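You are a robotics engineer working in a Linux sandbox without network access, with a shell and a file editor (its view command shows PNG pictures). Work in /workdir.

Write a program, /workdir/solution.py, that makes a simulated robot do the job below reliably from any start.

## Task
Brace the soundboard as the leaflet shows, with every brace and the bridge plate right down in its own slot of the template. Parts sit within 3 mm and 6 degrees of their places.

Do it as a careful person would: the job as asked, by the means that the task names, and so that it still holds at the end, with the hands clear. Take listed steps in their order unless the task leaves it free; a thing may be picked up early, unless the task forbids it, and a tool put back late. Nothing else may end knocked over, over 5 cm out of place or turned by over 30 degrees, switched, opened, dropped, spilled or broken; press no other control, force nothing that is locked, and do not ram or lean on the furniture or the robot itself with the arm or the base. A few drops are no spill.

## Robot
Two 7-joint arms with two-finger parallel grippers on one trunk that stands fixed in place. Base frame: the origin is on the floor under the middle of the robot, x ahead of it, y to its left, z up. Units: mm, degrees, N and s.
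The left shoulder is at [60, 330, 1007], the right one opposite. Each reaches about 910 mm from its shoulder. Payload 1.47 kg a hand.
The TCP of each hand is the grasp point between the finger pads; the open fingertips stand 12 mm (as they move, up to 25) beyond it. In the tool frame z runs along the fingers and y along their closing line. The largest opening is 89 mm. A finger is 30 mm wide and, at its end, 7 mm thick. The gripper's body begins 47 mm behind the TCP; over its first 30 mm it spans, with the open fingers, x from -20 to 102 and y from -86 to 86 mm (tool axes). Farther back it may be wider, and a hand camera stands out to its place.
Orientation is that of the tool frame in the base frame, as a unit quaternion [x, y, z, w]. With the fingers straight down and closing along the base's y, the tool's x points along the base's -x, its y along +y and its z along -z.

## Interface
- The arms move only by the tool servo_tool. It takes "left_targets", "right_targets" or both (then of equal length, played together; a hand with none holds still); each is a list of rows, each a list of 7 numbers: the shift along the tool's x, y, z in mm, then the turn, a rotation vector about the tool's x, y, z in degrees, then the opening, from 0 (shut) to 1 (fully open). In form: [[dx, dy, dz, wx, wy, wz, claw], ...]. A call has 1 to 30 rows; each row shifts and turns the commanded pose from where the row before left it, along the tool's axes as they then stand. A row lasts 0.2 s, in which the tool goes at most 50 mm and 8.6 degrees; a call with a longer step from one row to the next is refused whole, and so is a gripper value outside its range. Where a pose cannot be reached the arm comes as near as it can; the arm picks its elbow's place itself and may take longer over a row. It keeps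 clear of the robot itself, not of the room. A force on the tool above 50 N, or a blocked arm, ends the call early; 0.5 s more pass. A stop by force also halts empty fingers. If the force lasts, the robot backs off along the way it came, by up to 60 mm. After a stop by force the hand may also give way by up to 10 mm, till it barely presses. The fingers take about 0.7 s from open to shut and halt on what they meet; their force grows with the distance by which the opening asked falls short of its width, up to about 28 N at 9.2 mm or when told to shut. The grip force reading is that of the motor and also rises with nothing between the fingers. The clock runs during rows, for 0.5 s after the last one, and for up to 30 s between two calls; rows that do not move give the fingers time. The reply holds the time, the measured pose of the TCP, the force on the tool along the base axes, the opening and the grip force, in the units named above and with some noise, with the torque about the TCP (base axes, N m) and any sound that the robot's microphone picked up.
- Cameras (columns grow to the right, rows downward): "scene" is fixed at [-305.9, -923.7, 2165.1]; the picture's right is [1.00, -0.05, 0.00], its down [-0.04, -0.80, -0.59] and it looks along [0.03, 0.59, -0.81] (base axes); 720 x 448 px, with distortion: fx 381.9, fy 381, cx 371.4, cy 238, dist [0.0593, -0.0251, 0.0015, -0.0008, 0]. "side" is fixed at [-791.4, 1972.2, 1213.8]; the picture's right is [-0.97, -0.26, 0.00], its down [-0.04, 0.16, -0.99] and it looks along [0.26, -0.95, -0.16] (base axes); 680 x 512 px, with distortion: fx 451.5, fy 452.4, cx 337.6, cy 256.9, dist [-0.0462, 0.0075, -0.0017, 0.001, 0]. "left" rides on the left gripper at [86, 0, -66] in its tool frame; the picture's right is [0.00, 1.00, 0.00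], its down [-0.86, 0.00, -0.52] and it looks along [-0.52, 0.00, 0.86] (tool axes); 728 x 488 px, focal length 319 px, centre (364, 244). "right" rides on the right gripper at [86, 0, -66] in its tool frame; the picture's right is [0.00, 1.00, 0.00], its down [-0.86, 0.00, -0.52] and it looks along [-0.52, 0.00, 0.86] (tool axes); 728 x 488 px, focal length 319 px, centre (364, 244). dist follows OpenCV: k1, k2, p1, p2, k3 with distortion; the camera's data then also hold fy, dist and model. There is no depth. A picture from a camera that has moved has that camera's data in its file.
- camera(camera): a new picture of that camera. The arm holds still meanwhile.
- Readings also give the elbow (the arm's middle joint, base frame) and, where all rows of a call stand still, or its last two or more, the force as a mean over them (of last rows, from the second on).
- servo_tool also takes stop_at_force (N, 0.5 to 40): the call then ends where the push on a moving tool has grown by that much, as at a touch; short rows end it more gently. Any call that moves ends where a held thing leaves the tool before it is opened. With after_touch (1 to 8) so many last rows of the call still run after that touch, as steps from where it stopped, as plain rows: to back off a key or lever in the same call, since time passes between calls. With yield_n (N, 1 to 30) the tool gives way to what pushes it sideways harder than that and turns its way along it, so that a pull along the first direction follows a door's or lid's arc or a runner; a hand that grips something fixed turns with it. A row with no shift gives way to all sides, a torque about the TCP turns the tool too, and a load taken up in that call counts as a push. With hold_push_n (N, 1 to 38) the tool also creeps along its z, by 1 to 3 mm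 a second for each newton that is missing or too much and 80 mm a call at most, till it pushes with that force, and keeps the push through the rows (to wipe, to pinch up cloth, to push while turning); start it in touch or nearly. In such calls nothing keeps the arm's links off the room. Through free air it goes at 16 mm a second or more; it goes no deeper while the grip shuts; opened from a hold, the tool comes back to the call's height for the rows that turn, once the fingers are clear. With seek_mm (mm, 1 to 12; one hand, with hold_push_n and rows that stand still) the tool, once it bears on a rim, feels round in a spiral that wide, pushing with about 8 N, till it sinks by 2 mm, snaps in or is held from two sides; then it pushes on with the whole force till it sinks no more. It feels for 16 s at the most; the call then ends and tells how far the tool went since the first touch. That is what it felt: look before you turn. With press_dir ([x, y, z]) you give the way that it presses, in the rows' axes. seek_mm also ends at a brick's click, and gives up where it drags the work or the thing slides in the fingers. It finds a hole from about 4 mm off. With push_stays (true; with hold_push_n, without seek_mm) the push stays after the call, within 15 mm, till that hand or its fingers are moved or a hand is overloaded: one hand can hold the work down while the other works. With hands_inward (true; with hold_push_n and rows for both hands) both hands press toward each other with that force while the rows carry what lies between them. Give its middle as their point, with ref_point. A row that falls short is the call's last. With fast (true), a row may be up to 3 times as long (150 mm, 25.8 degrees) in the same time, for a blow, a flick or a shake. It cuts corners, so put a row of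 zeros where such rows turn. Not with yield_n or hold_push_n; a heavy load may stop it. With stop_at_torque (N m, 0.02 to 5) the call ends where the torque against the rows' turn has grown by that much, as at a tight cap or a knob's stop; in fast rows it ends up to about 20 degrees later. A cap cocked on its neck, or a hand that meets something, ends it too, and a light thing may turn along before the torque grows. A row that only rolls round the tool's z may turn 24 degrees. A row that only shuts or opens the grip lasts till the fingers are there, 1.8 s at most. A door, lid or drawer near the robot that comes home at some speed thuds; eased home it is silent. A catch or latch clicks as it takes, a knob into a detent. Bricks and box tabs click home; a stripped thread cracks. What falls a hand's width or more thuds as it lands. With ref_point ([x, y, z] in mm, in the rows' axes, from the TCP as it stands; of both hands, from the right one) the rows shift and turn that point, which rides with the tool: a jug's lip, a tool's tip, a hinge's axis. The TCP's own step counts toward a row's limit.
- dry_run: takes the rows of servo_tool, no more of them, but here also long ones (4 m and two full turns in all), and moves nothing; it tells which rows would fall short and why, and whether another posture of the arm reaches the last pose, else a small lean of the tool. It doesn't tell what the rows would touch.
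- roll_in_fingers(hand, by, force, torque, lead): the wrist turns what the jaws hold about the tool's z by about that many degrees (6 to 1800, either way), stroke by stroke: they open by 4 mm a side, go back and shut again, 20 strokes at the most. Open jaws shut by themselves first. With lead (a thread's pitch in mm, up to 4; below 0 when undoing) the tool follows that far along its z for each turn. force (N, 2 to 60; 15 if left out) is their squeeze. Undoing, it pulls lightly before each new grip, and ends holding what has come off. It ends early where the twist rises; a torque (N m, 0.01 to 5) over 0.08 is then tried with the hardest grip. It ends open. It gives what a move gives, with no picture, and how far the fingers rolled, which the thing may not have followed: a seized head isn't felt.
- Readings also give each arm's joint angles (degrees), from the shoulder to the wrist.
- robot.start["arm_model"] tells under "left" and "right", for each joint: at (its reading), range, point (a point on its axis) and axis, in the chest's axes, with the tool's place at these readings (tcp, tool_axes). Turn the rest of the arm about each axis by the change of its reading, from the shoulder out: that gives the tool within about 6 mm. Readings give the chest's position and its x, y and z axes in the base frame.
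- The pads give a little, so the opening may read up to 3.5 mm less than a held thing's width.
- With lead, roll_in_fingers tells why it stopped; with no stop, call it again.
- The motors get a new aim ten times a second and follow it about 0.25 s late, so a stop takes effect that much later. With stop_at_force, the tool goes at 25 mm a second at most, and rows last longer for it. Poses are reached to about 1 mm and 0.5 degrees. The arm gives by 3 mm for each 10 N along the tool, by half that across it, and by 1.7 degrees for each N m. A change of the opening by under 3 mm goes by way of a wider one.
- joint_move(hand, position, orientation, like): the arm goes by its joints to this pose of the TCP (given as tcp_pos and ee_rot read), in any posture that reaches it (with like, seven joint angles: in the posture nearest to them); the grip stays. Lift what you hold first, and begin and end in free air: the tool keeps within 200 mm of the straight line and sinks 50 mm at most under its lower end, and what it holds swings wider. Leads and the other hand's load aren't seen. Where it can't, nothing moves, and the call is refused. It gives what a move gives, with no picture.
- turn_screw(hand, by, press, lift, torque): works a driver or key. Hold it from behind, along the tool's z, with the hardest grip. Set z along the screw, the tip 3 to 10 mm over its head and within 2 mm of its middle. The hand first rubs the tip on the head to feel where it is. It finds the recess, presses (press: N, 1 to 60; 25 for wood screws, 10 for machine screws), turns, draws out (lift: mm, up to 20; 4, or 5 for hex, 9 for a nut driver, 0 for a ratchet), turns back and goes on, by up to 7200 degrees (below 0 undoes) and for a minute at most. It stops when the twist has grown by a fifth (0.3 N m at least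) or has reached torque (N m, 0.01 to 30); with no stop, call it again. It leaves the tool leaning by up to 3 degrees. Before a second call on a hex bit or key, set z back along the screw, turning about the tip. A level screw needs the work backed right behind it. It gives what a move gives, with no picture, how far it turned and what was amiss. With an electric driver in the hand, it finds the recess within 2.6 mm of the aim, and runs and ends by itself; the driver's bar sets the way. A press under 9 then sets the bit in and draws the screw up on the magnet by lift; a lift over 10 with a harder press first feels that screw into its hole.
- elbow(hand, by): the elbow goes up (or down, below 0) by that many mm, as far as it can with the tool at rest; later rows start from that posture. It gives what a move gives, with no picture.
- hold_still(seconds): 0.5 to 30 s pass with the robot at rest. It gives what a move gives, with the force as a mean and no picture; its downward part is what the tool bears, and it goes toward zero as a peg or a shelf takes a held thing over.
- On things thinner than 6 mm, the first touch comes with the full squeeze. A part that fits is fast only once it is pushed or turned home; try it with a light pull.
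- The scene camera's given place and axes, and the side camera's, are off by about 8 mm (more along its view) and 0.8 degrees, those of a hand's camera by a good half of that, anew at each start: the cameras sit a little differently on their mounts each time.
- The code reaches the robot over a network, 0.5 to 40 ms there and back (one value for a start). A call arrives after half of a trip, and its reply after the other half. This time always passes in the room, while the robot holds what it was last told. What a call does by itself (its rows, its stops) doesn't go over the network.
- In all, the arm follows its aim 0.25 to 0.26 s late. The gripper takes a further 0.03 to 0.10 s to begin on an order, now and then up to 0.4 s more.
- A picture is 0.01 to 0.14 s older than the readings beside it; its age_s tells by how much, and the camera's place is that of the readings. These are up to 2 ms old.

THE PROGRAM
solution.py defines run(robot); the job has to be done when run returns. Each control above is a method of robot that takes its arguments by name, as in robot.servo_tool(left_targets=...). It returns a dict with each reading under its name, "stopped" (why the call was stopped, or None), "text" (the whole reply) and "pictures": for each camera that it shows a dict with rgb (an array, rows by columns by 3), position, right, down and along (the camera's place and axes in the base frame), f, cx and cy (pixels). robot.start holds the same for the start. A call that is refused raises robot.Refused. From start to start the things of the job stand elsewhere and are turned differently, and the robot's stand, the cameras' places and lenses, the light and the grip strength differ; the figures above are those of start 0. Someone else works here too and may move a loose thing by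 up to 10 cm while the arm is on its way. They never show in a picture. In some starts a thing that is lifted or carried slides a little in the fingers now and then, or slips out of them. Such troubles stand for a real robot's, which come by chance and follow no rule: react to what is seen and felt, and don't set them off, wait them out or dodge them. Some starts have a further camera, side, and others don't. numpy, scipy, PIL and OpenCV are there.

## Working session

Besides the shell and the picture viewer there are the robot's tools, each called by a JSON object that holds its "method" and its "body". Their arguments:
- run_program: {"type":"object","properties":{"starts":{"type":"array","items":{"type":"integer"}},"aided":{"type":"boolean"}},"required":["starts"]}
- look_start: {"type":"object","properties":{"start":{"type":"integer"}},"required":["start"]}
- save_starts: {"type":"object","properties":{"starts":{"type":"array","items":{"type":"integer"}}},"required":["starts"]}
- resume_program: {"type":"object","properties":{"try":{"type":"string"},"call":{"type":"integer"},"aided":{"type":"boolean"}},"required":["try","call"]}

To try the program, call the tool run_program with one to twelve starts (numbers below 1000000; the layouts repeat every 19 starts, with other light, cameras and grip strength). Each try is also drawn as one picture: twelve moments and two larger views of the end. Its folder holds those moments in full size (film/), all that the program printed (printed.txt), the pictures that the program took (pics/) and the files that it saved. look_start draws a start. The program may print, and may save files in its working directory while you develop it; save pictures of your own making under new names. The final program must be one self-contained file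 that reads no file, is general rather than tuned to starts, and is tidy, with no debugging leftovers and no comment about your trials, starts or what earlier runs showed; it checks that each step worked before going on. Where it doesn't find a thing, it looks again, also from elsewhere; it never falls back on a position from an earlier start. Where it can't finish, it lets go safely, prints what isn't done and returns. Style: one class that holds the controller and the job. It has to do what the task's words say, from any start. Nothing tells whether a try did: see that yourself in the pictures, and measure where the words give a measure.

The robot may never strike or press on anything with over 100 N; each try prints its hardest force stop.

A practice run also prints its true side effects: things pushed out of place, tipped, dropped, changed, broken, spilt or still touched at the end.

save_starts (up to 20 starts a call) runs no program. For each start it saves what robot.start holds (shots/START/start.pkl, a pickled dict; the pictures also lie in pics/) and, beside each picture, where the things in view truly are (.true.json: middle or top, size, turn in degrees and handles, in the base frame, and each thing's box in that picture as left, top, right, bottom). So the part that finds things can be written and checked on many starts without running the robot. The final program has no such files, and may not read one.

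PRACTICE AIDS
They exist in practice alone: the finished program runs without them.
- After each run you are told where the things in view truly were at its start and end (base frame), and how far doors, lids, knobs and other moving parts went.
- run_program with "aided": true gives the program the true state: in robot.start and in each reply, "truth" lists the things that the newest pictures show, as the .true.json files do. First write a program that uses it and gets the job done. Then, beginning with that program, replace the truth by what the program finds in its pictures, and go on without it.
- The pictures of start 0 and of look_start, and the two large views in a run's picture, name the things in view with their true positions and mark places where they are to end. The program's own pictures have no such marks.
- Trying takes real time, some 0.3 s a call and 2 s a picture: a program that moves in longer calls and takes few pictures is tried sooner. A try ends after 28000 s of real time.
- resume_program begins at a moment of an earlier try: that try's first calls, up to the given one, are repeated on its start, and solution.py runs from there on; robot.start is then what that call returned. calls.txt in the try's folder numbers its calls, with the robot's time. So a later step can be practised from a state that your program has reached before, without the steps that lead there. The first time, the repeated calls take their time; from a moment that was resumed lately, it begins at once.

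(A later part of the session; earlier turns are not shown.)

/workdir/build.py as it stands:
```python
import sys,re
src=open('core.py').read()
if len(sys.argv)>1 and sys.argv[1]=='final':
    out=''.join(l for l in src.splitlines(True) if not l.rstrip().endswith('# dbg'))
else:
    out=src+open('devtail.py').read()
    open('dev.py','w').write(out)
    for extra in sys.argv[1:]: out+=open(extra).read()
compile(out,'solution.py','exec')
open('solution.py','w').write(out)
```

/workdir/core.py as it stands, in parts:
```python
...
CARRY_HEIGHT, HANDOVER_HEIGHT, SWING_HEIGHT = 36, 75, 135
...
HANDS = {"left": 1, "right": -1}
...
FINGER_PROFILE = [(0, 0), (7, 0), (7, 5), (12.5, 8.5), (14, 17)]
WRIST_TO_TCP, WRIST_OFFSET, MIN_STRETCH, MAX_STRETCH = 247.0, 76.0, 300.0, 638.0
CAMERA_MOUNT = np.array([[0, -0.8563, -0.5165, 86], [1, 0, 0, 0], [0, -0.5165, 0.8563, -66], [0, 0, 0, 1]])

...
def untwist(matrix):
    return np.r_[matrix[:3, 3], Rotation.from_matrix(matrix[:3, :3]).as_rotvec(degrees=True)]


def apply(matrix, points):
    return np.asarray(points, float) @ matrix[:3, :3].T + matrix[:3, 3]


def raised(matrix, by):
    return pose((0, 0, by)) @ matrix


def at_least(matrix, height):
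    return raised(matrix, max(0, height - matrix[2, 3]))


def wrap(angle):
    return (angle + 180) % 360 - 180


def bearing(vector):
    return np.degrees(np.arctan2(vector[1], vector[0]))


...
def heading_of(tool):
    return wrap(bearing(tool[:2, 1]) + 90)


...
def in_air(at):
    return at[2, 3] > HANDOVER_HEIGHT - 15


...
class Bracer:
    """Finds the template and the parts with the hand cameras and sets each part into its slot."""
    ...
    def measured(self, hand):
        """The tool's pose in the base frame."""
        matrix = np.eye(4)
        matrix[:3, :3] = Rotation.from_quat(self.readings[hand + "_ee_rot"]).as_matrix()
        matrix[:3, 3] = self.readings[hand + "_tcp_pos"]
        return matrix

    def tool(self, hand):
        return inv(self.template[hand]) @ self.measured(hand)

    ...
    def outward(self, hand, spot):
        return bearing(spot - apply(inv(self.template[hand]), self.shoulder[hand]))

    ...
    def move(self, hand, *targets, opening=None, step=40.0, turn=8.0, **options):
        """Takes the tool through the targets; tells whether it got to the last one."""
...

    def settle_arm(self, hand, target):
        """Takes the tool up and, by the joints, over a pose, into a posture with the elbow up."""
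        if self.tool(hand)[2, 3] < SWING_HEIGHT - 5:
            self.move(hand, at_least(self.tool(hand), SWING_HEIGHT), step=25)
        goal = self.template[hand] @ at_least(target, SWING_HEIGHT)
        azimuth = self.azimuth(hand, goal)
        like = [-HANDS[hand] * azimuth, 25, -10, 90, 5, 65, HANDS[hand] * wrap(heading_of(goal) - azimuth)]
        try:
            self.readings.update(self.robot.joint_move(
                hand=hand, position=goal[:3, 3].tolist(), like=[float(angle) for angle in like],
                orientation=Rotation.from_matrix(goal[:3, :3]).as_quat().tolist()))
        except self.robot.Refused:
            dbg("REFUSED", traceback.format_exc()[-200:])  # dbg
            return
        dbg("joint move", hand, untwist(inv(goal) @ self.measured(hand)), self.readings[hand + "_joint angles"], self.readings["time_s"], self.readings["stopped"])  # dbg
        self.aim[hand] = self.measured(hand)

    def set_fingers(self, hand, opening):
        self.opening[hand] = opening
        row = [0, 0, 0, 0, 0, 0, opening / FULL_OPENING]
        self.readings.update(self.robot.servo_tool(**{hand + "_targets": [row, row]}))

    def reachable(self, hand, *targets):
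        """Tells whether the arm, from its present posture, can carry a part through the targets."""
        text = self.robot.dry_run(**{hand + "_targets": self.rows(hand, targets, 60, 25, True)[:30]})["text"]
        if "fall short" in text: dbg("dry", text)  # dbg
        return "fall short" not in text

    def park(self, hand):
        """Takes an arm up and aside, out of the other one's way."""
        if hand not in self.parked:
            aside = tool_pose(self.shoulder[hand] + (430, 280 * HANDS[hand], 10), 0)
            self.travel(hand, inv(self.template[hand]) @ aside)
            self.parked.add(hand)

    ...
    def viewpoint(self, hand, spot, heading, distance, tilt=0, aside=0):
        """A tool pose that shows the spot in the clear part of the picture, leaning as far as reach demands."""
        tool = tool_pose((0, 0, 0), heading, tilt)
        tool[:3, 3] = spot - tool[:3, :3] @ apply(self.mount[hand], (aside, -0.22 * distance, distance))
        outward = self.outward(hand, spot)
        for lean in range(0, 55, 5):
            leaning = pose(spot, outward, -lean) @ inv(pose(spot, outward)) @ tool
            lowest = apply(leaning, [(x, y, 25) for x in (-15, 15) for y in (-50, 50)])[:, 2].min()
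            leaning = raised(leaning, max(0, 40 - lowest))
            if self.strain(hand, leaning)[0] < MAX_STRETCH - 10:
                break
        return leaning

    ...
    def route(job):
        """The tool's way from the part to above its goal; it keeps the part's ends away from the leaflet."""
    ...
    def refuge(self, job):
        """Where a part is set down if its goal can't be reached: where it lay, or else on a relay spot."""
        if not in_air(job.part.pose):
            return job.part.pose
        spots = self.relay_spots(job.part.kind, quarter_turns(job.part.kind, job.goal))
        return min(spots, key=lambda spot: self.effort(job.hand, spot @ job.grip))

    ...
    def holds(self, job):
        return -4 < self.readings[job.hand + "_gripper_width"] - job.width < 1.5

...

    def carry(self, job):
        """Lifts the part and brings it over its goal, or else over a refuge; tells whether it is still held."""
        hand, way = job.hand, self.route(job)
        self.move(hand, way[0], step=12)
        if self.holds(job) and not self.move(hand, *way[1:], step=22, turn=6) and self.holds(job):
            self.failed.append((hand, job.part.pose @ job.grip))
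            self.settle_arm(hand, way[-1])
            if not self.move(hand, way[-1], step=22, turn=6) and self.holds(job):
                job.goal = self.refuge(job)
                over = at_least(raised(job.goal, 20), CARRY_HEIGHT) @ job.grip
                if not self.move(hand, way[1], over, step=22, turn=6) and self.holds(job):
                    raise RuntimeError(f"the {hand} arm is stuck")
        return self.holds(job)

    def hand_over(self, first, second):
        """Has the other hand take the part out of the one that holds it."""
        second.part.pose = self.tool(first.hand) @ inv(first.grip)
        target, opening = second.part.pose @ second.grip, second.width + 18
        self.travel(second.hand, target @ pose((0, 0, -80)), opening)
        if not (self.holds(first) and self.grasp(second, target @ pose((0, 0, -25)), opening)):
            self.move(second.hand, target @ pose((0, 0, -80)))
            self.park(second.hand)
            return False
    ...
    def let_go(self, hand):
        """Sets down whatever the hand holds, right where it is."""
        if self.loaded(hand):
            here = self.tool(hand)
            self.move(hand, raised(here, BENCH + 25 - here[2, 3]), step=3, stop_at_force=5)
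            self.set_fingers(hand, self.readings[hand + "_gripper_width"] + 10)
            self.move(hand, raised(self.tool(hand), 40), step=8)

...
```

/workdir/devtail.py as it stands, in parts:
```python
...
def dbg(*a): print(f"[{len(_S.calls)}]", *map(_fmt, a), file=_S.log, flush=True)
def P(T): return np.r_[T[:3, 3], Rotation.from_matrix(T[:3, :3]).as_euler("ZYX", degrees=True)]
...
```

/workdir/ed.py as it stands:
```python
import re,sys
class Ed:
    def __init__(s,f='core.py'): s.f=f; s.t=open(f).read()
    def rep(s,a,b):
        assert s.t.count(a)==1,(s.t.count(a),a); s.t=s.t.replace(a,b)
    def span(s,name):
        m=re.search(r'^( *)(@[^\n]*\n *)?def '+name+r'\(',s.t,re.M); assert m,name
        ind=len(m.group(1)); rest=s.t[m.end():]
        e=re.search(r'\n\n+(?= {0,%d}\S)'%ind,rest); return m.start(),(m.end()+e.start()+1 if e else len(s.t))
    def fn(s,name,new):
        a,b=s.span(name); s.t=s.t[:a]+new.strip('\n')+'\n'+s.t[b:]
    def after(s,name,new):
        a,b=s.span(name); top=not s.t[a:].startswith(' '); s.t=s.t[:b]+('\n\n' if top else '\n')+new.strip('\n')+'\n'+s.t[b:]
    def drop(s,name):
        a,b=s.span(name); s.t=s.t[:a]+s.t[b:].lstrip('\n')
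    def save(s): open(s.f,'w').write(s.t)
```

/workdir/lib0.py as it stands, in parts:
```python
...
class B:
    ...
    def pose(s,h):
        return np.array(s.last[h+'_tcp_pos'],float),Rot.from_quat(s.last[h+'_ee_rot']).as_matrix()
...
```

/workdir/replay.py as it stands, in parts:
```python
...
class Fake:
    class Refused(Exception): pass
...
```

```bash
cd /workdir; head -c 2500 runs/028_start2012/printed.txt; echo; grep -h "REFUSED" -A2 runs/02[1-7]*/log.txt | cut -c1-250 | grep -i "refused:" | sed 's/[0-9.]\+/N/g' | sort | uniq -c | sort -rn | head; cat kin.py | head -60; cat jh.py
```

```text
time_s: 406.6
left_tcp_pos: [542.2, -82.1, 857.1]
left_ee_rot: [-0.215, 0.976, -0.011, 0.003]
left_force: [0.0, 0.5, -0.2]
left_ft_torque: [0.0, 0.03, 0.0]
left_gripper_width: 0.1
left_grasp_force: 22.7
left_joint angles: [175.1, -78.4, -88.8, 78.2, -79.2, 92.2, -81.3]
left_elbow: [352.8, 301.4, 1067.7]
right_tcp_pos: [455.1, -561.7, 1011.0]
right_ee_rot: [0.999, -0.053, -0.004, 0.002]
right_force: [-0.3, -0.6, 1.0]
right_ft_torque: [0.01, -0.02, -0.03]
right_gripper_width: 88.7
right_grasp_force: 0.1
right_joint angles: [4.0, -4.0, -33.1, 113.4, -2.9, 70.4, -22.0]
right_elbow: [84.2, -355.7, 1302.5]
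left joints allow a turn about the tool's z of: [0.0, 0.0]
chest position: [0.0, -0.0, 1007.0]
chest axes: [[1.0, 0.0001, 0.0], [-0.0001, 1.0, 0.0], [0.0, 0.0, 1.0]]
None
{'stopped': None, 'time_s': 406.6, 'left_tcp_pos': [542.2, -82.1, 857.1], 'left_ee_rot': [-0.215, 0.976, -0.011, 0.003], 'left_force': [0.0, 0.5, -0.2], 'left_ft_torque': [0.0, 0.03, 0.0], 'left_gripper_width': 0.1, 'left_grasp_force': 22.7, 'left_joint angles': [175.1, -78.4, -88.8, 78.2, -79.2, 92.2, -81.3], 'left_elbow': [352.8, 301.4, 1067.7], 'right_tcp_pos': [455.1, -561.7, 1011.0], 'right_ee_rot': [0.999, -0.053, -0.004, 0.002], 'right_force': [-0.3, -0.6, 1.0], 'right_ft_torque': [0.01, -0.02, -0.03], 'right_gripper_width': 88.7, 'right_grasp_force': 0.1, 'right_joint angles': [4.0, -4.0, -33.1, 113.4, -2.9, 70.4, -22.0], 'right_elbow': [84.2, -355.7, 1302.5], "left joints allow a turn about the tool's z of": [0.0, 0.0], 'chest position': [0.0, -0.0, 1007.0], 'chest axes': [[1.0, 0.0001, 0.0], [-0.0001, 1.0, 0.0], [0.0, 0.0, 1.0]], 'arm_model': {'left': {'at': [40.28, -9.71, -12.52, 119.2, -2.22, 70.29, -151.32], 'range': [[-175.0, 175.0], [-116.0, 118.0], [-175.0, 175.0], [-3.0, 181.0], [-175.0, 175.0], [-95.0, 178.0], [-175.0, 175.0]], 'point': [[60.0, 330.0, 0.0], [60.0, 330.0, 0.0], [22.3, 362.0, 288.8], [68.2, 338.0, 297.4], [375.4, 173.3, 254.9], [375.4, 173.3, 254.9], [442.1, 136.8, 157.9]], 'axis': [[0.0, 0.0, -1.0], [0.6465, 0.7629, 0.0], [0.1287, -0.1091, -0.9857], [0.4682, 0.8829, -0.0366], [-0.8259, 0.4519, 0.3371], [0.48, 0.8773, 0.0], [-0.0001, 0.0001, 1.0]], 'slides': [False, False, False, False, False, False, False], 'tcp': [442.1, 136.8, 8.1], 'tool_axes': [[-1.0, 0.0001, -0.0001], [0.0001, 1.0, -0.0001], [0.0001, -0.0001, -1.0]]}, 'right': {'at': [72.74, -45.89, -39.83, 124.24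, -27.44, 93.68, -139.3], 'range': [[-175.0, 175.0], [-116.0, 118.0], [-175.0, 175.0], [-3.0
import numpy as np, pickle
from scipy.spatial.transform import Rotation as Rot
def fk(m,q):
    R=np.eye(3);t=np.zeros(3);ax=[];pts=[]
    for a,p,q0,qi in zip(m['axis'],m['point'],m['at'],q):
        a=np.array(a);a=a/np.linalg.norm(a);p=np.array(p)
        ax.append(R@a);pts.append(R@p+t)
        Ri=Rot.from_rotvec(a*np.radians(qi-q0)).as_matrix()
        t=R@(p-Ri@p)+t;R=R@Ri
    return R@np.array(m['tcp'])+t,R@np.array(m['tool_axes']).T,np.array(ax),np.array(pts)
import pickle,sys,numpy as np
np.set_printoptions(precision=0,suppress=True,linewidth=200)
s,c=pickle.load(open(sys.argv[1]+'/rec.pkl','rb'))
a,b=int(sys.argv[2]),int(sys.argv[3]); h=sys.argv[4]
from scipy.spatial.transform import Rotation as R
for i,(n,k,r) in list(enumerate(c))[a-1:b]:
    if n=='dry_run': print(i+1,n,r['text'][:400].replace('\n',' | '))
    elif n in('servo_tool','joint_move') and (h+'_targets' in k or k.get('hand')==h):
        p=np.array(r[h+'_tcp_pos']); w=p-247*R.from_quat(r[h+'_ee_rot']).as_matrix()[:,2]-np.array([60,330 if h=='left' else -330,1007])
        print(i+1,n,p,'wrist r',int(np.hypot(*w[:2])),'az',int(np.degrees(np.arctan2(w[1],w[0]))),'z',int(w[2]),np.array(r[h+'_joint angles']),np.array(r[h+'_elbow']))
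```

```bash
cd /workdir; cat > solution.py <<'E'
import numpy as np
def run(robot):
    def show(tag, r):
        print(tag, r["left_tcp_pos"], r["left_joint angles"], r["left_elbow"], r["stopped"], [l[:200] for l in r["text"].split("\n") if "reach" in l or "elbow" in l and "_elbow" not in l])
    def jm(tag, **k):
        try: show(tag, robot.joint_move(hand="left", **k))
        except robot.Refused as e: print(tag, "REFUSED", str(e)[:300])
    s = robot.start
    show("up", robot.servo_tool(left_targets=[[0, 0, -20, 0, 0, 0, 0]] * 2))
    jm("jm like", position=[548, -99, 896], orientation=s["left_ee_rot"], like=[41, 25, -10, 90, 5, 65, -114])
    show("elbow", robot.elbow(hand="left", by=150))
    jm("jm like 2", position=[548, -99, 896], orientation=s["left_ee_rot"], like=[41, 25, -10, 90, 5, 65, -114])
E
```

```text
(no output)
```

{"method": "resume_program", "body": {"try": "026_start2012", "call": 248, "aided": true}}

```text
start 2012: the program ran to its end; ended at 413 s after 4 calls; force stops 0; side effects: none; picture: runs/029_start2012/film.png
truly, at the start (base frame, mm): notched brace middle [621.0, 176.0, 748.0], turned 5.0 degrees; bridging brace middle [645.0, -406.0, 748.0], turned 0.0 degrees; wide brace middle [656.0, 245.0, 748.0], turned -7.0 degrees; long tone bar middle [619.0, 405.0, 748.0], turned 15.0 degrees; short tone bar middle [534.0, 320.0, 748.0], turned 4.0 degrees; finger brace middle [529.0, -434.0, 748.0], turned 3.0 degrees; stub brace middle [552.0, -484.0, 748.0], turned 6.0 degrees; stub brace middle [682.0, -467.0, 748.0], turned 25.0 degrees; finger brace middle [467.0, -536.0, 748.0], turned -117.0 degrees; stub brace middle [480.0, -473.0, 748.0], turned -4.0 degrees; stub brace middle [672.0, -514.0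, 748.0], turned -21.0 degrees; bridge plate middle [624.0, -594.0, 755.0], turned -96.0 degrees
truly, at the end (base frame, mm): notched brace middle [594.0, -104.0, 769.0], turned -45.0 degrees; bridging brace middle [646.0, -104.0, 769.0], turned -135.0 degrees; wide brace middle [656.0, 245.0, 748.0], turned -7.0 degrees; long tone bar middle [613.0, 17.0, 769.0], turned -21.0 degrees; short tone bar middle [663.0, 49.0, 769.0], turned -22.0 degrees; finger brace middle [710.0, -109.0, 769.0], turned -25.0 degrees; stub brace middle [552.0, -484.0, 748.0], turned 6.0 degrees; stub brace middle [682.0, -467.0, 748.0], turned 25.0 degrees; finger brace middle [515.0, -82.0, 770.0], turned -175.0 degrees; stub brace middle [480.0, -473.0, 748.0], turned -4.0 degrees; stub brace middle [672.0, -514.0, 748.0], turned -21.0 degrees; bridge plate middle [620.0, -67.0, 762.0], turned -90.0 degrees; plate rest middle [624.0, -594.0, 747.0], turned -96.0 degrees; leaflet middle [957.0, -166.0, 873.0], turned -87.0 degrees
up [540.7, -82.3, 856.4] [175.2, -78.4, -89.0, 78.5, -79.2, 92.2, -81.3] [352.8, 301.4, 1067.7] None ['left hand out of reach, approached as far as the arm can: row 1 (row 1: joint 1 at its end (1 is at the shoulder); short by 19.0 mm and 0.0 degrees)']
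jm like [548.1, -99.1, 896.4] [40.5, 38.5, 1.0, 74.5, -0.3, 65.9, -113.8] [226.4, 183.7, 1204.4] None []
elbow [548.0, -98.8, 896.4] [40.6, 38.4, 0.9, 74.6, -0.3, 65.9, -113.7] [226.4, 183.7, 1204.4] None ['left hand out of reach, approached as far as the arm can: row 1']
jm like 2 [548.0, -98.9, 896.5] [40.6, 38.4, 0.9, 74.6, -0.3, 65.9, -113.7] [226.4, 183.7, 1204.4] None []
```

```bash
cd /workdir; grep -h -A6 "REFUSED" runs/*/log.txt | grep -iv "^\[.*move\|^--" | cut -c1-260 | sed 's/[0-9.]\+/N/g' | sort | uniq -c | sort -rn | head -12; echo; grep -c "joint move" runs/02[34]*/log.txt | tr '\n' ' '; echo; grep -h ASTRAY runs/02[1-7]*/log.txt | sed 's/.*(row [0-9]*: \([^;]*\);.*/\1/' | cut -c1-80 | sort | uniq -c | sort -rn | head -20
cat > solution.py <<'E'
def run(robot):
    s = robot.start
    for h in ("left", "right"): print(h, s[h + "_tcp_pos"], s[h + "_ee_rot"], s[h + "_joint angles"], s[h + "_elbow"], s[h + "_gripper_width"])
E
```

```text
      8 [N] REFUSED  N, in call
      8 Refused: it found no way there; nothing moved
      8     return selfN_answer()
      8            ~~~~~~~~~~~~^^
      8 

runs/023_start1020/log.txt:14 runs/023_start1021/log.txt:13 runs/023_start1022/log.txt:7 runs/023_start1023/log.txt:4 runs/023_start1024/log.txt:14 runs/023_start1025/log.txt:9 runs/023_start1026/log.txt:19 runs/023_start1027/log.txt:5 runs/023_start1028/log.txt:8 runs/023_start1029/log.txt:5 runs/024_start1024/log.txt:8 runs/024_start1026/log.txt:6 runs/024_start1030/log.txt:9 runs/024_start1031/log.txt:10 runs/024_start1032/log.txt:5 runs/024_start1033/log.txt:8 runs/024_start1034/log.txt:4 runs/024_start1035/log.txt:19 
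     10 joint 1 at its end (1 is at the shoulder)
      8 the arm is stretched
      1 [735] ASTRAY [ 6.57 -1.85  2.26  0.2  -0.07 -0.35] [] [19.5, 43.5, 0.6, 70.4, -0
      1 [730] ASTRAY [ 4.16 -2.87 -8.89 -0.4   0.4  -0.18] [] [26.2, 43.1, -6.5, 83.2, 4
      1 [496] ASTRAY [-7.98  1.59  6.22 -0.34 -0.45 -0.07] [] [71.6, 50.5, -40.2, 89.2, 
      1 [494] ASTRAY [ 6.04 -1.72 -5.88  0.32  0.84  0.21] [] [70.8, 53.0, -39.6, 88.5, 
      1 [473] ASTRAY [ 4.01  5.73 -3.83 -0.7   0.28  0.52] [] [29.1, 34.0, -4.7, 100.9, 
      1 [391] ASTRAY [ 2.21  0.33 -6.92 -0.59  1.28 -0.3 ] [] [172.0, -66.1, -118.8, 69.
      1 [383] ASTRAY [-2.02  0.4   7.69  0.34 -0.8  -0.03] [] [-1.5, 47.5, 5.6, 71.0, -5
      1 [381] ASTRAY [ 2.46  0.72 -7.11 -0.23  0.45 -0.03] [] [-1.8, 51.2, 5.7, 72.7, -5
      1 [369] ASTRAY [ 9.4   0.3   2.3   0.    0.46 -0.92] [] [-23.4, 8.2, -10.0, 99.3, 
      1 [343] ASTRAY [-2.7   6.73 -2.98  0.37  0.1  -0.15] [] [-19.1, 7.9, 26.5, 110.1, 
      1 [323] ASTRAY [ 0.77 -7.07  0.21  0.13 -0.04 -0.25] [] [-1.1, 16.0, -12.6, 122.7,
```

{"method": "resume_program", "body": {"try": "026_start2012", "call": 240, "aided": true}}

```text
start 2012: the program ran to its end; ended at 390 s after 0 calls; force stops 0; side effects: none; picture: runs/030_start2012/film.png
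truly, at the start (base frame, mm): notched brace middle [621.0, 176.0, 748.0], turned 5.0 degrees; bridging brace middle [645.0, -406.0, 748.0], turned 0.0 degrees; wide brace middle [656.0, 245.0, 748.0], turned -7.0 degrees; long tone bar middle [619.0, 405.0, 748.0], turned 15.0 degrees; short tone bar middle [534.0, 320.0, 748.0], turned 4.0 degrees; finger brace middle [529.0, -434.0, 748.0], turned 3.0 degrees; stub brace middle [552.0, -484.0, 748.0], turned 6.0 degrees; stub brace middle [682.0, -467.0, 748.0], turned 25.0 degrees; finger brace middle [467.0, -536.0, 748.0], turned -117.0 degrees; stub brace middle [480.0, -473.0, 748.0], turned -4.0 degrees; stub brace middle [672.0, -514.0, 748.0], turned -21.0 degrees; bridge plate middle [624.0, -594.0, 755.0], turned -96.0 degrees
truly, at the end (base frame, mm): notched brace middle [594.0, -104.0, 769.0], turned -45.0 degrees; bridging brace middle [646.0, -104.0, 769.0], turned -135.0 degrees; wide brace middle [656.0, 245.0, 748.0], turned -7.0 degrees; long tone bar middle [613.0, 17.0, 769.0], turned -21.0 degrees; short tone bar middle [663.0, 49.0, 769.0], turned -22.0 degrees; finger brace middle [710.0, -109.0, 769.0], turned -25.0 degrees; stub brace middle [552.0, -484.0, 748.0], turned 6.0 degrees; stub brace middle [682.0, -467.0, 748.0], turned 25.0 degrees; finger brace middle [515.0, -82.0, 770.0], turned -175.0 degrees; stub brace middle [480.0, -473.0, 748.0], turned -4.0 degrees; stub brace middle [672.0, -514.0, 748.0], turned -21.0 degrees; bridge plate middle [620.0, -67.0, 762.0], turned -90.0 degrees
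left [505.7, 81.3, 919.8] [-0.198, 0.904, -0.369, 0.08] [110.4, -33.9, -88.3, 144.0, -1.0, 6.3, -141.4] [168.8, 463.4, 1251.7] 25.7
right [527.4, 38.8, 859.9] [0.911, 0.159, -0.063, -0.374] [30.9, 30.6, -7.5, 101.3, 58.6, 60.9, -31.5] [231.3, -235.5, 1231.8] 0.0
```

```bash
cd /workdir; cat > x3.py <<'E'


def _run(robot):
    b = Bracer(robot); h = "left"
    b.template = {k: pose((620, -130, 761)) for k in HANDS}; b.opening = {"left": 26, "right": 0}
    approach = b.tool(h); target = approach @ pose((0, 0, 80))
    goal = np.eye(4); goal[:3, :3] = Rotation.from_quat([-0.215, 0.976, -0.011, 0.003]).as_matrix(); goal[:3, 3] = (-72, 31, 31)
    up = goal.copy(); up[:3, 3] = target[:3, 3] + (0, 0, 25)
    way = [target, raised(target, 20), up, raised(goal, 36), goal]
    def show(tag): print(tag, b.readings["left_joint angles"], b.readings["left_elbow"], b.readings["time_s"], b.readings["stopped"], "reachable", b.reachable(h, *way))
    show("start")
    b.settle_arm(h, approach); show("settled")
    print(b.move(h, approach)); show("approach")
    print(b.move(h, *way[:1])); print(b.readings["left_joint angles"])
    b.move("right", b.tool("right") @ pose((0, 0, -70)), step=15); b.park("right")
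    b.opening[h] = 0
    print(b.move(h, *way[1:4], step=22, turn=6)); print(b.readings["left_joint angles"])
    print(open("log.txt").read()[:1500])
E
python3 build.py x3.py
```

```text
(no output)
```

{"method": "resume_program", "body": {"try": "026_start2012", "call": 240, "aided": true}}

```text
start 2012: the program ran to its end; ended at 402 s after 9 calls; force stops 0; side effects: none; picture: runs/031_start2012/film.png
truly, at the start (base frame, mm): notched brace middle [621.0, 176.0, 748.0], turned 5.0 degrees; bridging brace middle [645.0, -406.0, 748.0], turned 0.0 degrees; wide brace middle [656.0, 245.0, 748.0], turned -7.0 degrees; long tone bar middle [619.0, 405.0, 748.0], turned 15.0 degrees; short tone bar middle [534.0, 320.0, 748.0], turned 4.0 degrees; finger brace middle [529.0, -434.0, 748.0], turned 3.0 degrees; stub brace middle [552.0, -484.0, 748.0], turned 6.0 degrees; stub brace middle [682.0, -467.0, 748.0], turned 25.0 degrees; finger brace middle [467.0, -536.0, 748.0], turned -117.0 degrees; stub brace middle [480.0, -473.0, 748.0], turned -4.0 degrees; stub brace middle [672.0, -514.0, 748.0], turned -21.0 degrees; bridge plate middle [624.0, -594.0, 755.0], turned -96.0 degrees
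truly, at the end (base frame, mm): notched brace middle [594.0, -104.0, 769.0], turned -45.0 degrees; bridging brace middle [646.0, -104.0, 769.0], turned -135.0 degrees; wide brace middle [656.0, 245.0, 748.0], turned -7.0 degrees; long tone bar middle [613.0, 17.0, 769.0], turned -21.0 degrees; short tone bar middle [663.0, 49.0, 769.0], turned -22.0 degrees; finger brace middle [710.0, -109.0, 769.0], turned -25.0 degrees; stub brace middle [552.0, -484.0, 748.0], turned 6.0 degrees; stub brace middle [682.0, -467.0, 748.0], turned 25.0 degrees; finger brace middle [515.0, -82.0, 770.0], turned -175.0 degrees; stub brace middle [480.0, -473.0, 748.0], turned -4.0 degrees; stub brace middle [672.0, -514.0, 748.0], turned -21.0 degrees; plate rest middle [624.0, -594.0, 747.0], turned -96.0 degrees; leaflet middle [957.0, -166.0, 873.0], turned -87.0 degrees
start [110.4, -33.9, -88.3, 144.0, -1.0, 6.3, -141.4] [168.8, 463.4, 1251.7] 390.2 None reachable False
settled [110.4, -33.9, -88.3, 144.0, -1.0, 6.3, -141.4] [168.8, 463.4, 1251.7] 391.0 None reachable False
True
approach [110.4, -33.9, -88.3, 144.0, -1.0, 6.3, -141.4] [168.8, 463.4, 1251.7] 391.8 None reachable False
False
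[135.9, -36.6, -109.6, 137.4, -0.8, -2.0, -142.1]
False
[175.3, -80.1, -91.1, 78.8, -80.4, 89.7, -81.1]
[1] dry left hand would fall short: row 7, 8, 9 (row 7: the arm would meet the other arm; short by 45.0 mm and 0.0 degrees; no clear posture reaches the last pose from here; it does with the tool turned by [-10.0, -28.0, 0.0] degrees about the base axes)
[2] joint move left [-0.04  0.06 -0.06 -0.    0.    0.  ] [110.4, -33.9, -88.3, 144.0, -1.0, 6.3, -141.4] 391.00 None
[3] dry left hand would fall short: row 7, 8, 9 (row 7: the arm would meet the other arm; short by 42.0 mm and 0.0 degrees; no clear posture reaches the last pose from here; it does with the tool turned by [-10.0, -28.0, 0.0] degrees about the base axes)
[4] move left [-114.3   211.4   158.8  -155.33   -0.09 -135.61] err [-0.04  0.06 -0.06 -0.    0.    0.  ] F [0.1, -0.9, 0.8] w 25.70 q7 -141.40 t 391.80 
[5] dry left hand would fall short: row 7, 8, 9 (row 7: the arm would meet the other arm; short by 43.0 mm and 0.0 degrees; no clear posture reaches the last pose from here; it does with the tool turned by [-10.0, -28.0, 0.0] degrees about the base axes)
[6] ASTRAY [ -4.41   0.15 -10.46   0.21   0.05  -0.02] [] [135.9, -36.6, -109.6, 137.4, -0.8, -2.0, -142.1]
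[6] move left [ -90.1   169.    109.   -155.35   -0.13 -135.4 ] err [ -4.41   0.15 -10.46   0.21   0.05  -0.02] F [-15.3, 22.8, 23.8] w 28.70 q7 -142.10 t 392.90 
[7] move right [ -65.4    97.4   133.5    17.6     0.65 -136.43] err [-0.06  1.12  0.04 -0.01 -0.01  0.27] F [0.1, 0.0, -0.1] w 0.00 q7 -30.10 t 394.70 
[8] move right [-132.1  -480.6   251.  
cpu 0.03683623699999994 calls 9
```

```bash
cd /workdir; for f in $(grep -l REFUSED runs/*/log.txt); do echo $f; grep -B3 -A9 "REFUSED" $f | grep "ASTRAY\|REFUSED\|joint move\|\] move\|dry" | sed 's/  */ /g; s/err \[[^]]*\]//; s/F \[[^]]*\]//; s/hand out of reach, approached as far as the arm can//' | cut -c1-230; done | head -70
```

```text
runs/010_start9/log.txt
[386] move left [ 17.07 42.54 91.09 5.72 -22.67 158.86]   w 7.90 q7 -128.00 t 737.50 
[387] ASTRAY [-11.57 -13.07 26.49 -0.15 0.28 -0.34] ['left : row 1 (row 1: joint 1 at its end (1 is at the shoulder); short by 11.0 mm and 0.0 degrees)'] [175.2, -78.5, -90.8, 53.8, 94.0, -65.7, -127.6]
[387] move left [ 17.47 45.22 103.39 6.18 -22.81 158.53]   w 7.90 q7 -127.60 t 738.40 
[387] REFUSED 67, in call
[388] ASTRAY [-83.3 70.12 -72.49 -8.73 4.23 -28.14] ['left : row 1 (row 1: joint 1 at its end (1 is at the shoulder); short by 15.0 mm and 4.0 degrees)'] [175.2, -78.5, -90.8, 53.8, 93.9, -65.7, -127.6]
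[388] move left [ 17.47 45.32 103.19 6.18 -22.81 158.53]   w 7.90 q7 -127.60 t 739.20 
[389] move left [-142.85 14.7 120.1 42.41 -16.95 132.55]   w 7.90 q7 -30.70 t 742.00 
runs/012_start1009/log.txt
[605] move left [-122.03 43.77 95.27 -24.89 0.16 135. ]   w 26.40 q7 -33.80 t 1218.50 
[608] move right [-202.53 -9.84 145.29 150.94 3.92 134.9 ]   w 27.80 q7 24.30 t 1222.60 
[608] REFUSED 67, in call
[609] move right [-181.99 -580.81 255.69 -0.13 -0.16 -179.76]   w 88.80 q7 138.70 t 1228.50 
[610] move left [-123.32 44.35 114.17 -24.94 0.27 134.97]   w 8.20 q7 -32.20 t 1229.40 
[611] move left [-150.51 -50.84 65.66 -55.12 -0.01 -179.93]   w 8.20 q7 -15.50 t 1232.80 
runs/017_start1016/log.txt
[216] move left [-71.32 20.84 94.71 -69.98 10.9 156.75]   w 9.00 q7 -32.40 t 480.40 
[217] ASTRAY [ 5.14 -10.58 27.4 0.27 0.06 0.34] ['left : row 1 (row 1: the arm is stretched; short by 10.0 mm and 0.0 degrees)'] [19.5, 75.1, 38.6, 16.1, -25.3, 114.7, -35.7]
[217] move left [-72.52 20.94 105.21 -70.27 10.7 156.97]   w 9.00 q7 -35.70 t 481.30 
[217] REFUSED 67, in call
[218] ASTRAY [ 82.4 65.38 -52.43 -32.59 13.27 -60.86] ['left : row 1 (row 1: the arm is stretched; short by 6.0 mm and 2.0 degrees)'] [20.2, 74.2, 33.1, 17.5, -21.6, 113.7, -38.2]
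[218] move left [-71.12 21.34 102.91 -72.27 10.81 157.7 ]   w 9.00 q7 -38.20 t 482.20 
[219] move left [-170.04 2.03 118.44 -8.47 8.45 134.34]   w 9.00 q7 -7.40 t 486.20 
[261] move left [-87.02 22.35 99.71 -71.17 9.89 150.76]   w 9.30 q7 -43.80 t 595.10 
[262] ASTRAY [ 1.73 -7.92 15.8 0.3 0.1 -0.17] ['left : row 2 (row 2: the arm is stretched; short by 18.0 mm and 0.0 degrees)'] [23.5, 69.0, -2.1, 23.5, 15.4, 115.0, -43.0]
[262] move left [-88.22 23.35 117.31 -70.98 9.89 151.09]   w 9.30 q7 -43.00 t 596.10 
[262] REFUSED 67, in call
[263] ASTRAY [ 89.92 78.75 -66.39 -37.84 17.63 -61.26] ['left : row 1 (row 1: the arm is stretched; short by 7.0 mm and 4.0 degrees)'] [23.5, 69.4, -1.9, 23.0, 15.0, 115.0, -43.4]
[263] move left [-87.72 23.65 116.11 -71.32 9.86 151.18]   w 9.30 q7 -43.40 t 597.00 
[264] move left [-158.13 11.92 117.64 -33.81 8.09 134.52]   w 9.30 q7 -32.90 t 599.80 
runs/018_start1017/log.txt
[1] move left [ 489.7 611.4 1018.3 0.23 -0.11 179.66]   w 88.90 q7 -36.80 t 5.20 
[3] ASTRAY [ 7.47 1.73 -1.99 0.12 0.02 -6.42] ['right : row 11 (row 11: the arm is stretched; short by 8.0 mm and 6.0 degrees)'] [35.4, 69.9, -54.4, 25.4, 46.9, 99.5, 143.2]
[3] move right [ 683.8 -53.8 902.7 -128.58 -5.96 179.42]   w 88.80 q7 143.20 t 14.60 
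[3] REFUSED 67, in call
[4] ASTRAY [ 6.56 1.7 -1.52 -0.14 -0.21 -5.26] ['right : row 1 (row 1: the arm is stretched; short by 7.0 mm and 5.0 degrees)'] [34.3, 70.2, -52.0, 23.7, 45.2, 99.6, 145.1]
[4] move right [ 684.3 -53.3 902.2 -129.71 -5.76 179.32]   w 88.80 q7 145.10 t 15.50 
[28] ASTRAY [-2.69 0.71 32.2 -0.08 -0.41 -0.03] [] [52.2, 43.8, -25.0, 73.8, 18.4, 66.6, -19.0]
runs/023_start1021/log.txt
[225] move right [-92.69 141.91 86.64 157.25 5.96 179.8 ]   w 8.10 q7 -85.80 t 423.00 
[226] ASTRAY [ 2.3 -0.5 41.14 0.12 -0.02 0.11] ['right : row 1 (row 1: joint 1 at its end (1 is at the shoulder); short by 17.0 mm and 0.0 degrees)'] [175.3, -77.0, -91.3, 75.8, -82.9, 92.3, -86.2]
[226] move right [-91. 140.81 93.84 157.14 5.98 179.91]   w 8.10 q7 -86.20 t 423.80 
[226] REFUSED 67, in call
[227] ASTRAY [ 27.44 -36.17 -29.12 0.05 -0.05 1.4 ] ['right : row 1 (row 1: joint 1 at its end (1 is at the shoulder); short by 17.0 mm and 0.0 degrees)'] [175.4, -78.4, -89.7, 75.7, -84.6, 93.4, -86.2]
[227] move right [-90.3 141.31 93.14 157.14 5.98 179.91]   w 8.10 q7 -86.20 t 424.50 
[228] move right [-175.34 -55.77 65.42 90.07 5.9 -179.85]   w 8.10 q7 -17.10 t 429.20 
runs/023_start1022/log.txt
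[227] move right [ -81. 138.19 87.88 157.13 11.69 -179.98]   w 7.80 q7 -84.20 t 420.20 
[228] ASTRAY [ 6.34 -0.75 33.33 -0.03 -0.11 -0.11] ['right : row 1 (row 1: joint 1 at its end (1 is at the shoulder); short by 10.0 mm and 0.0 degrees)'] [175.5, -76.3, -91.2, 77.4, -88.1, 93.1, -84.7]
[228] move right [ -80.8 137.28 101.07 157.24 11.8 -179.99]   w 7.80 q7 -84.70 t 421.10 
[228] REFUSED 67, in call
[229] ASTRAY [ 22.67 -36.48 -36.64 0.28 -0.01 1.28] ['right : row 1 (row 1: joint 1 at its end (1 is at the shoulder); short by 19.0 mm and 0.0 degrees)'] [175.6, -76.3, -91.2, 77.2, -88.1, 93.0, -84.9]
[229] move right [ -79.6 136.78 100.57 157.24 11.8 -179.99]   w 7.80 q7 -84.90 t 421.80 
[230] move right [-177.97 -65.24 67.27 89.85 11.62 179.99]   w 7.80 q7 -16.00 t 425.70 
runs/024_start1031/log.txt
[226] move right [-81.85 139.67 86.44 157.39 11.69 179.71]   w 8.00 q7 -84.20 t 410.00 
[227] ASTRAY [ 6.24 -1. 33.38 -0.02 -0.12 0.02] ['right : row 1 (row 1: joint 1 at its end (1 is at the shoulder); short by 9.0 mm and 0.0 degrees)'] [175.3, -75.6, -91.9, 77.8, -87.3, 92.1, -84.8]
[227] move right [-81.57 138.66 101.04 157.37 11.82 179.68]   w 8.00 q7 -84.80 t 411.50 
[227] REFUSED 67, in call
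[228] ASTRAY [ 23.12 -35.75 -36.13 -0.08 0.01 1.16] ['right : row 1 (row 1: joint 1 at its end (1 is at the shoulder); short by 18.0 mm and 1.0 degrees)'] [175.3, -75.7, -92.0, 77.7, -87.4, 92.0, -84.9]
[228] move right [-80.37 137.86 99.94 157.37 11.82 179.68]   w 8.00 q7 -84.90 t 412.20 
[229] move right [-176.54 -63.96 70.27 89.78 11.96 -179.92]   w 8.00 q7 -16.40 t 416.20 
```

```bash
cd /workdir; grep -h -A3 "ASTRAY.*joint 1" runs/*/log.txt | grep "ASTRAY\|REFUSED\|joint move\|^--" | sed 's/  */ /g; s/hand out of reach, approached as far as the arm can//; s/(1 is at the shoulder)//; s/ASTRAY \[[^]]*\]//' | cut -c1-200 | head -60
```

```text
[386]  ['left : row 11 (row 11: joint 1 at its end ; short by 18.0 mm and 4.0 degrees)'] [175.7, -79.5, -91.4, 53.4, 93.7, -65.0, -128.0]
[387]  ['left : row 1 (row 1: joint 1 at its end ; short by 11.0 mm and 0.0 degrees)'] [175.2, -78.5, -90.8, 53.8, 94.0, -65.7, -127.6]
[387] REFUSED 67, in call
--
[388]  ['left : row 1 (row 1: joint 1 at its end ; short by 15.0 mm and 4.0 degrees)'] [175.2, -78.5, -90.8, 53.8, 93.9, -65.7, -127.6]
--
[225]  ['right : row 14 (row 14: joint 1 at its end ; short by 10.0 mm and 1.0 degrees)'] [175.1, -77.5, -91.6, 76.6, -83.4, 91.6, -85.8]
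[226]  ['right : row 1 (row 1: joint 1 at its end ; short by 17.0 mm and 0.0 degrees)'] [175.3, -77.0, -91.3, 75.8, -82.9, 92.3, -86.2]
[226] REFUSED 67, in call
--
[227]  ['right : row 1 (row 1: joint 1 at its end ; short by 17.0 mm and 0.0 degrees)'] [175.4, -78.4, -89.7, 75.7, -84.6, 93.4, -86.2]
--
[227]  ['right : row 14 (row 14: joint 1 at its end ; short by 9.0 mm and 0.0 degrees)'] [175.5, -77.5, -91.7, 77.8, -89.0, 92.3, -84.2]
[228]  ['right : row 1 (row 1: joint 1 at its end ; short by 10.0 mm and 0.0 degrees)'] [175.5, -76.3, -91.2, 77.4, -88.1, 93.1, -84.7]
[228] REFUSED 67, in call
--
[229]  ['right : row 1 (row 1: joint 1 at its end ; short by 19.0 mm and 0.0 degrees)'] [175.6, -76.3, -91.2, 77.2, -88.1, 93.0, -84.9]
--
[170]  ['left : row 1 (row 1: joint 1 at its end ; short by 5.0 mm and 0.0 degrees)'] [175.2, -79.5, -93.3, 58.7, -79.3, 93.0, -81.3]
[171] joint move left [-0.47 -0. -0.24 0.33 -0.07 -0.14] [30.1, 30.0, -3.9, 83.4, 2.2, 66.5, -109.1] 338.10 None
--
[226]  ['right : row 14 (row 14: joint 1 at its end ; short by 10.0 mm and 0.0 degrees)'] [175.3, -78.9, -90.1, 78.3, -90.8, 93.2, -84.2]
[227]  ['right : row 1 (row 1: joint 1 at its end ; short by 9.0 mm and 0.0 degrees)'] [175.3, -75.6, -91.9, 77.8, -87.3, 92.1, -84.8]
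[227] REFUSED 67, in call
--
[228]  ['right : row 1 (row 1: joint 1 at its end ; short by 18.0 mm and 1.0 degrees)'] [175.3, -75.7, -92.0, 77.7, -87.4, 92.0, -84.9]
--
[9]  ['left : row 15 (row 15: joint 1 at its end ; short by 4.0 mm and 0.0 degrees)'] [175.3, -80.1, -91.1, 78.8, -80.4, 89.7, -81.1]
```

```bash
cd /workdir; python3 - <<'E'
from ed import Ed
e=Ed()
e.fn('settle_arm','''
    def settle_arm(self, hand, target):
        """Takes the tool up and, by the joints, over a pose, into a posture with the elbow up.

        If the joints find no way there, the arm draws in and tries again.
        """
        goal = self.template[hand] @ at_least(target, SWING_HEIGHT)
        azimuth = self.azimuth(hand, goal)
        like = [-HANDS[hand] * azimuth, 25, -10, 90, 5, 65, HANDS[hand] * wrap(heading_of(goal) - azimuth)]
        for radius in (np.inf, DRAWN_IN):
            here = self.tool(hand)
            out = self.from_shoulder(hand, here[:3, 3]) * (1, 1, 0)
            start = at_least(pose(out * min(0, radius / norm(out) - 1)) @ here, SWING_HEIGHT)
            if norm((start - here)[:3, 3]) > 5:
                self.move(hand, start, step=25)
            try:
                self.readings.update(self.robot.joint_move(
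                    hand=hand, position=goal[:3, 3].tolist(), like=[float(angle) for angle in like],
                    orientation=Rotation.from_matrix(goal[:3, :3]).as_quat().tolist()))
            except self.robot.Refused:
                dbg("REFUSED", radius, self.readings[hand + "_joint angles"])  # dbg
                continue
            dbg("joint move", hand, untwist(inv(goal) @ self.measured(hand)), self.readings[hand + "_joint angles"], self.readings["time_s"], self.readings["stopped"])  # dbg
            self.aim[hand] = self.measured(hand)
            return
''')
e.fn('outward','''
    def from_shoulder(self, hand, spot):
        return spot - apply(inv(self.template[hand]), self.shoulder[hand])
''')
e.rep('''        outward = self.outward(hand, spot)
        for lean''','''        outward = bearing(self.from_shoulder(hand, spot))
        for lean''')
e.rep('''            outward = self.outward(hand, spot)
''','''            outward = bearing(self.from_shoulder(hand, spot))
''')
e.rep('''WRIST_TO_TCP, WRIST_OFFSET, MIN_STRETCH, MAX_STRETCH = 247.0, 76.0, 300.0, 638.0
''','''WRIST_TO_TCP, WRIST_OFFSET, MIN_STRETCH, MAX_STRETCH, DRAWN_IN = 247.0, 76.0, 300.0, 638.0, 460.0
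''')
e.fn('carry','''
    def carry(self, job):
        """Lifts the part and brings it over its goal, or else over a refuge; tells whether it is still held.

        If the arm gets to neither, it sets the part down where it is.
        """
        hand, way = job.hand, self.route(job)
        self.move(hand, way[0], step=12)
        if in_air(job.part.pose) and not self.reachable(hand, *way[1:], job.goal @ job.grip):
            self.move(hand, way[1], step=22, turn=6)
            self.settle_arm(hand, way[-1])
            way[1] = self.tool(hand)
        if self.holds(job) and not self.move(hand, *way[1:], step=22, turn=6) and self.holds(job):
            self.failed.append((hand, job.part.pose @ job.grip))
            self.settle_arm(hand, way[-1])
            if not self.move(hand, way[-1], step=22, turn=6) and self.holds(job):
                job.goal = self.refuge(job)
                over = at_least(raised(job.goal, 20), CARRY_HEIGHT) @ job.grip
                if not self.move(hand, way[1], over, step=22, turn=6):
                    self.let_go(hand)
        return self.holds(job)
''')
e.save()
E
grep -n "self.outward" core.py
cat > x3.py <<'E'


def _run(robot):
    b = Bracer(robot); h = "left"
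    b.template = {k: pose((620, -130, 761)) for k in HANDS}; b.opening = {"left": 0, "right": 0}
    target = b.tool(h) @ pose((0, 0, 80))
    b.move("right", b.tool("right") @ pose((0, 0, -70)), step=15); b.park("right")
    b.move(h, target, step=8)
    slot = pose((-90.6, 21.47, 0), -155.17)
    goal = np.eye(4); goal[:3, :3] = Rotation.from_quat([-0.215, 0.976, 0, 0]).as_matrix(); goal[:3, 3] = (-71.5, 30.3, 31)
    grip = inv(slot) @ goal
    job = Record(part=Record(kind="finger brace", pose=target @ inv(grip)), hand=h, grip=grip, width=0, depth=9, goal=slot)
    b.loaded = lambda hand: hand == h
    if MODE:
        b.reachable = lambda *a: True
        real, n = robot.joint_move, [0]
        def once(**k):
            n[0] += 1
            if n[0] == 1: raise robot.Refused("test")
            return real(**k)
        robot.joint_move = once
    print(b.carry(job), P(job.goal), P(b.tool(h)))
    for l in open("log.txt"): print(re.sub(r" +", " ", l)[:190].strip())
MODE = 0
E
python3 build.py x3.py
```

```text
(no output)
```

{"method": "resume_program", "body": {"try": "026_start2012", "call": 240, "aided": true}}

```text
start 2012: the program ran to its end; ended at 408 s after 8 calls; force stops 0; side effects: none; picture: runs/032_start2012/film.png
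truly, at the start (base frame, mm): notched brace middle [621.0, 176.0, 748.0], turned 5.0 degrees; bridging brace middle [645.0, -406.0, 748.0], turned 0.0 degrees; wide brace middle [656.0, 245.0, 748.0], turned -7.0 degrees; long tone bar middle [619.0, 405.0, 748.0], turned 15.0 degrees; short tone bar middle [534.0, 320.0, 748.0], turned 4.0 degrees; finger brace middle [529.0, -434.0, 748.0], turned 3.0 degrees; stub brace middle [552.0, -484.0, 748.0], turned 6.0 degrees; stub brace middle [682.0, -467.0, 748.0], turned 25.0 degrees; finger brace middle [467.0, -536.0, 748.0], turned -117.0 degrees; stub brace middle [480.0, -473.0, 748.0], turned -4.0 degrees; stub brace middle [672.0, -514.0, 748.0], turned -21.0 degrees; bridge plate middle [624.0, -594.0, 755.0], turned -96.0 degrees
truly, at the end (base frame, mm): notched brace middle [594.0, -104.0, 769.0], turned -45.0 degrees; bridging brace middle [646.0, -104.0, 769.0], turned -135.0 degrees; wide brace middle [656.0, 245.0, 748.0], turned -7.0 degrees; long tone bar middle [613.0, 17.0, 769.0], turned -21.0 degrees; short tone bar middle [663.0, 49.0, 769.0], turned -22.0 degrees; finger brace middle [710.0, -109.0, 769.0], turned -25.0 degrees; stub brace middle [552.0, -484.0, 748.0], turned 6.0 degrees; stub brace middle [682.0, -467.0, 748.0], turned 25.0 degrees; finger brace middle [515.0, -82.0, 770.0], turned -175.0 degrees; stub brace middle [480.0, -473.0, 748.0], turned -4.0 degrees; stub brace middle [672.0, -514.0, 748.0], turned -21.0 degrees; plate rest middle [624.0, -594.0, 747.0], turned -96.0 degrees; leaflet middle [957.0, -166.0, 873.0], turned -87.0 degrees
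True [ -90.6    21.47    0.   -155.17    0.      0.  ] [ -71.4    29.8    67.5  -155.04   -0.11  179.98]
[1] move right [ -75.9 122. 147.9 19.7 -0.24 -135.4 ] err [ 0.15 0.98 0.22 -0. 0. -0. ] F [0.8, 0.2, -0.4] w 0.00 q7 -29.60 t 391.80
[2] move right [-132.3 -481.6 255.2 -0.11 0.34 -179.66] err [-2.3 1.6 0.8 0.34 -0.34 0.11] F [0.0, 0.0, -0.1] w 88.80 q7 -37.90 t 395.50
[3] move left [ -89.5 159.7 101.1 -155.26 -0.23 -135.64] err [-1.08 -0.54 1.27 -0.03 0.06 -0.15] F [0.5, 0.0, -0.1] w 0.00 q7 -141.60 t 398.20
[4] move left [ -89.8 159.7 121.7 -155.33 -0.09 -135.61] err [-0.81 -0.87 0.76 -0. 0. 0. ] F [-0.3, 0.6, 0.5] w 0.00 q7 -140.10 t 399.10
[5] dry left hand would fall short: row 5, 6 (row 5: joint 1 at its end (1 is at the shoulder); short by 28.0 mm and 0.0 degrees; another posture of the arm reaches the last pose)
[6] move left [ -80.7 140.2 130.4 -155.4 0.05 179.78] err [-0.93 -0.98 0.07 -0.22 -0.12 0.08] F [-0.5, -0.3, -0.1] w 0.00 q7 -102.70 t 402.00
[7] joint move left [ 0.69 -1. -0.5 -0.02 0.11 -0.11] [38.0, 40.0, 5.1, 71.7, -3.4, 68.4, -111.8] 405.40 None
[8] move left [ -71.4 29.8 67.5 -155.04 -0.11 179.98] err [ 0.12 -0.5 -0.5 -0.02 0.11 -0.11] F [-0.1, 0.1, -0.6] w 0.00 q7 -111.40 t 407.60
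cpu 0.037303313999999976 calls 8
```

```bash
cd /workdir; sed -i 's/^MODE = 0/MODE = 1/' x3.py; python3 build.py x3.py
```

```text
(no output)
```

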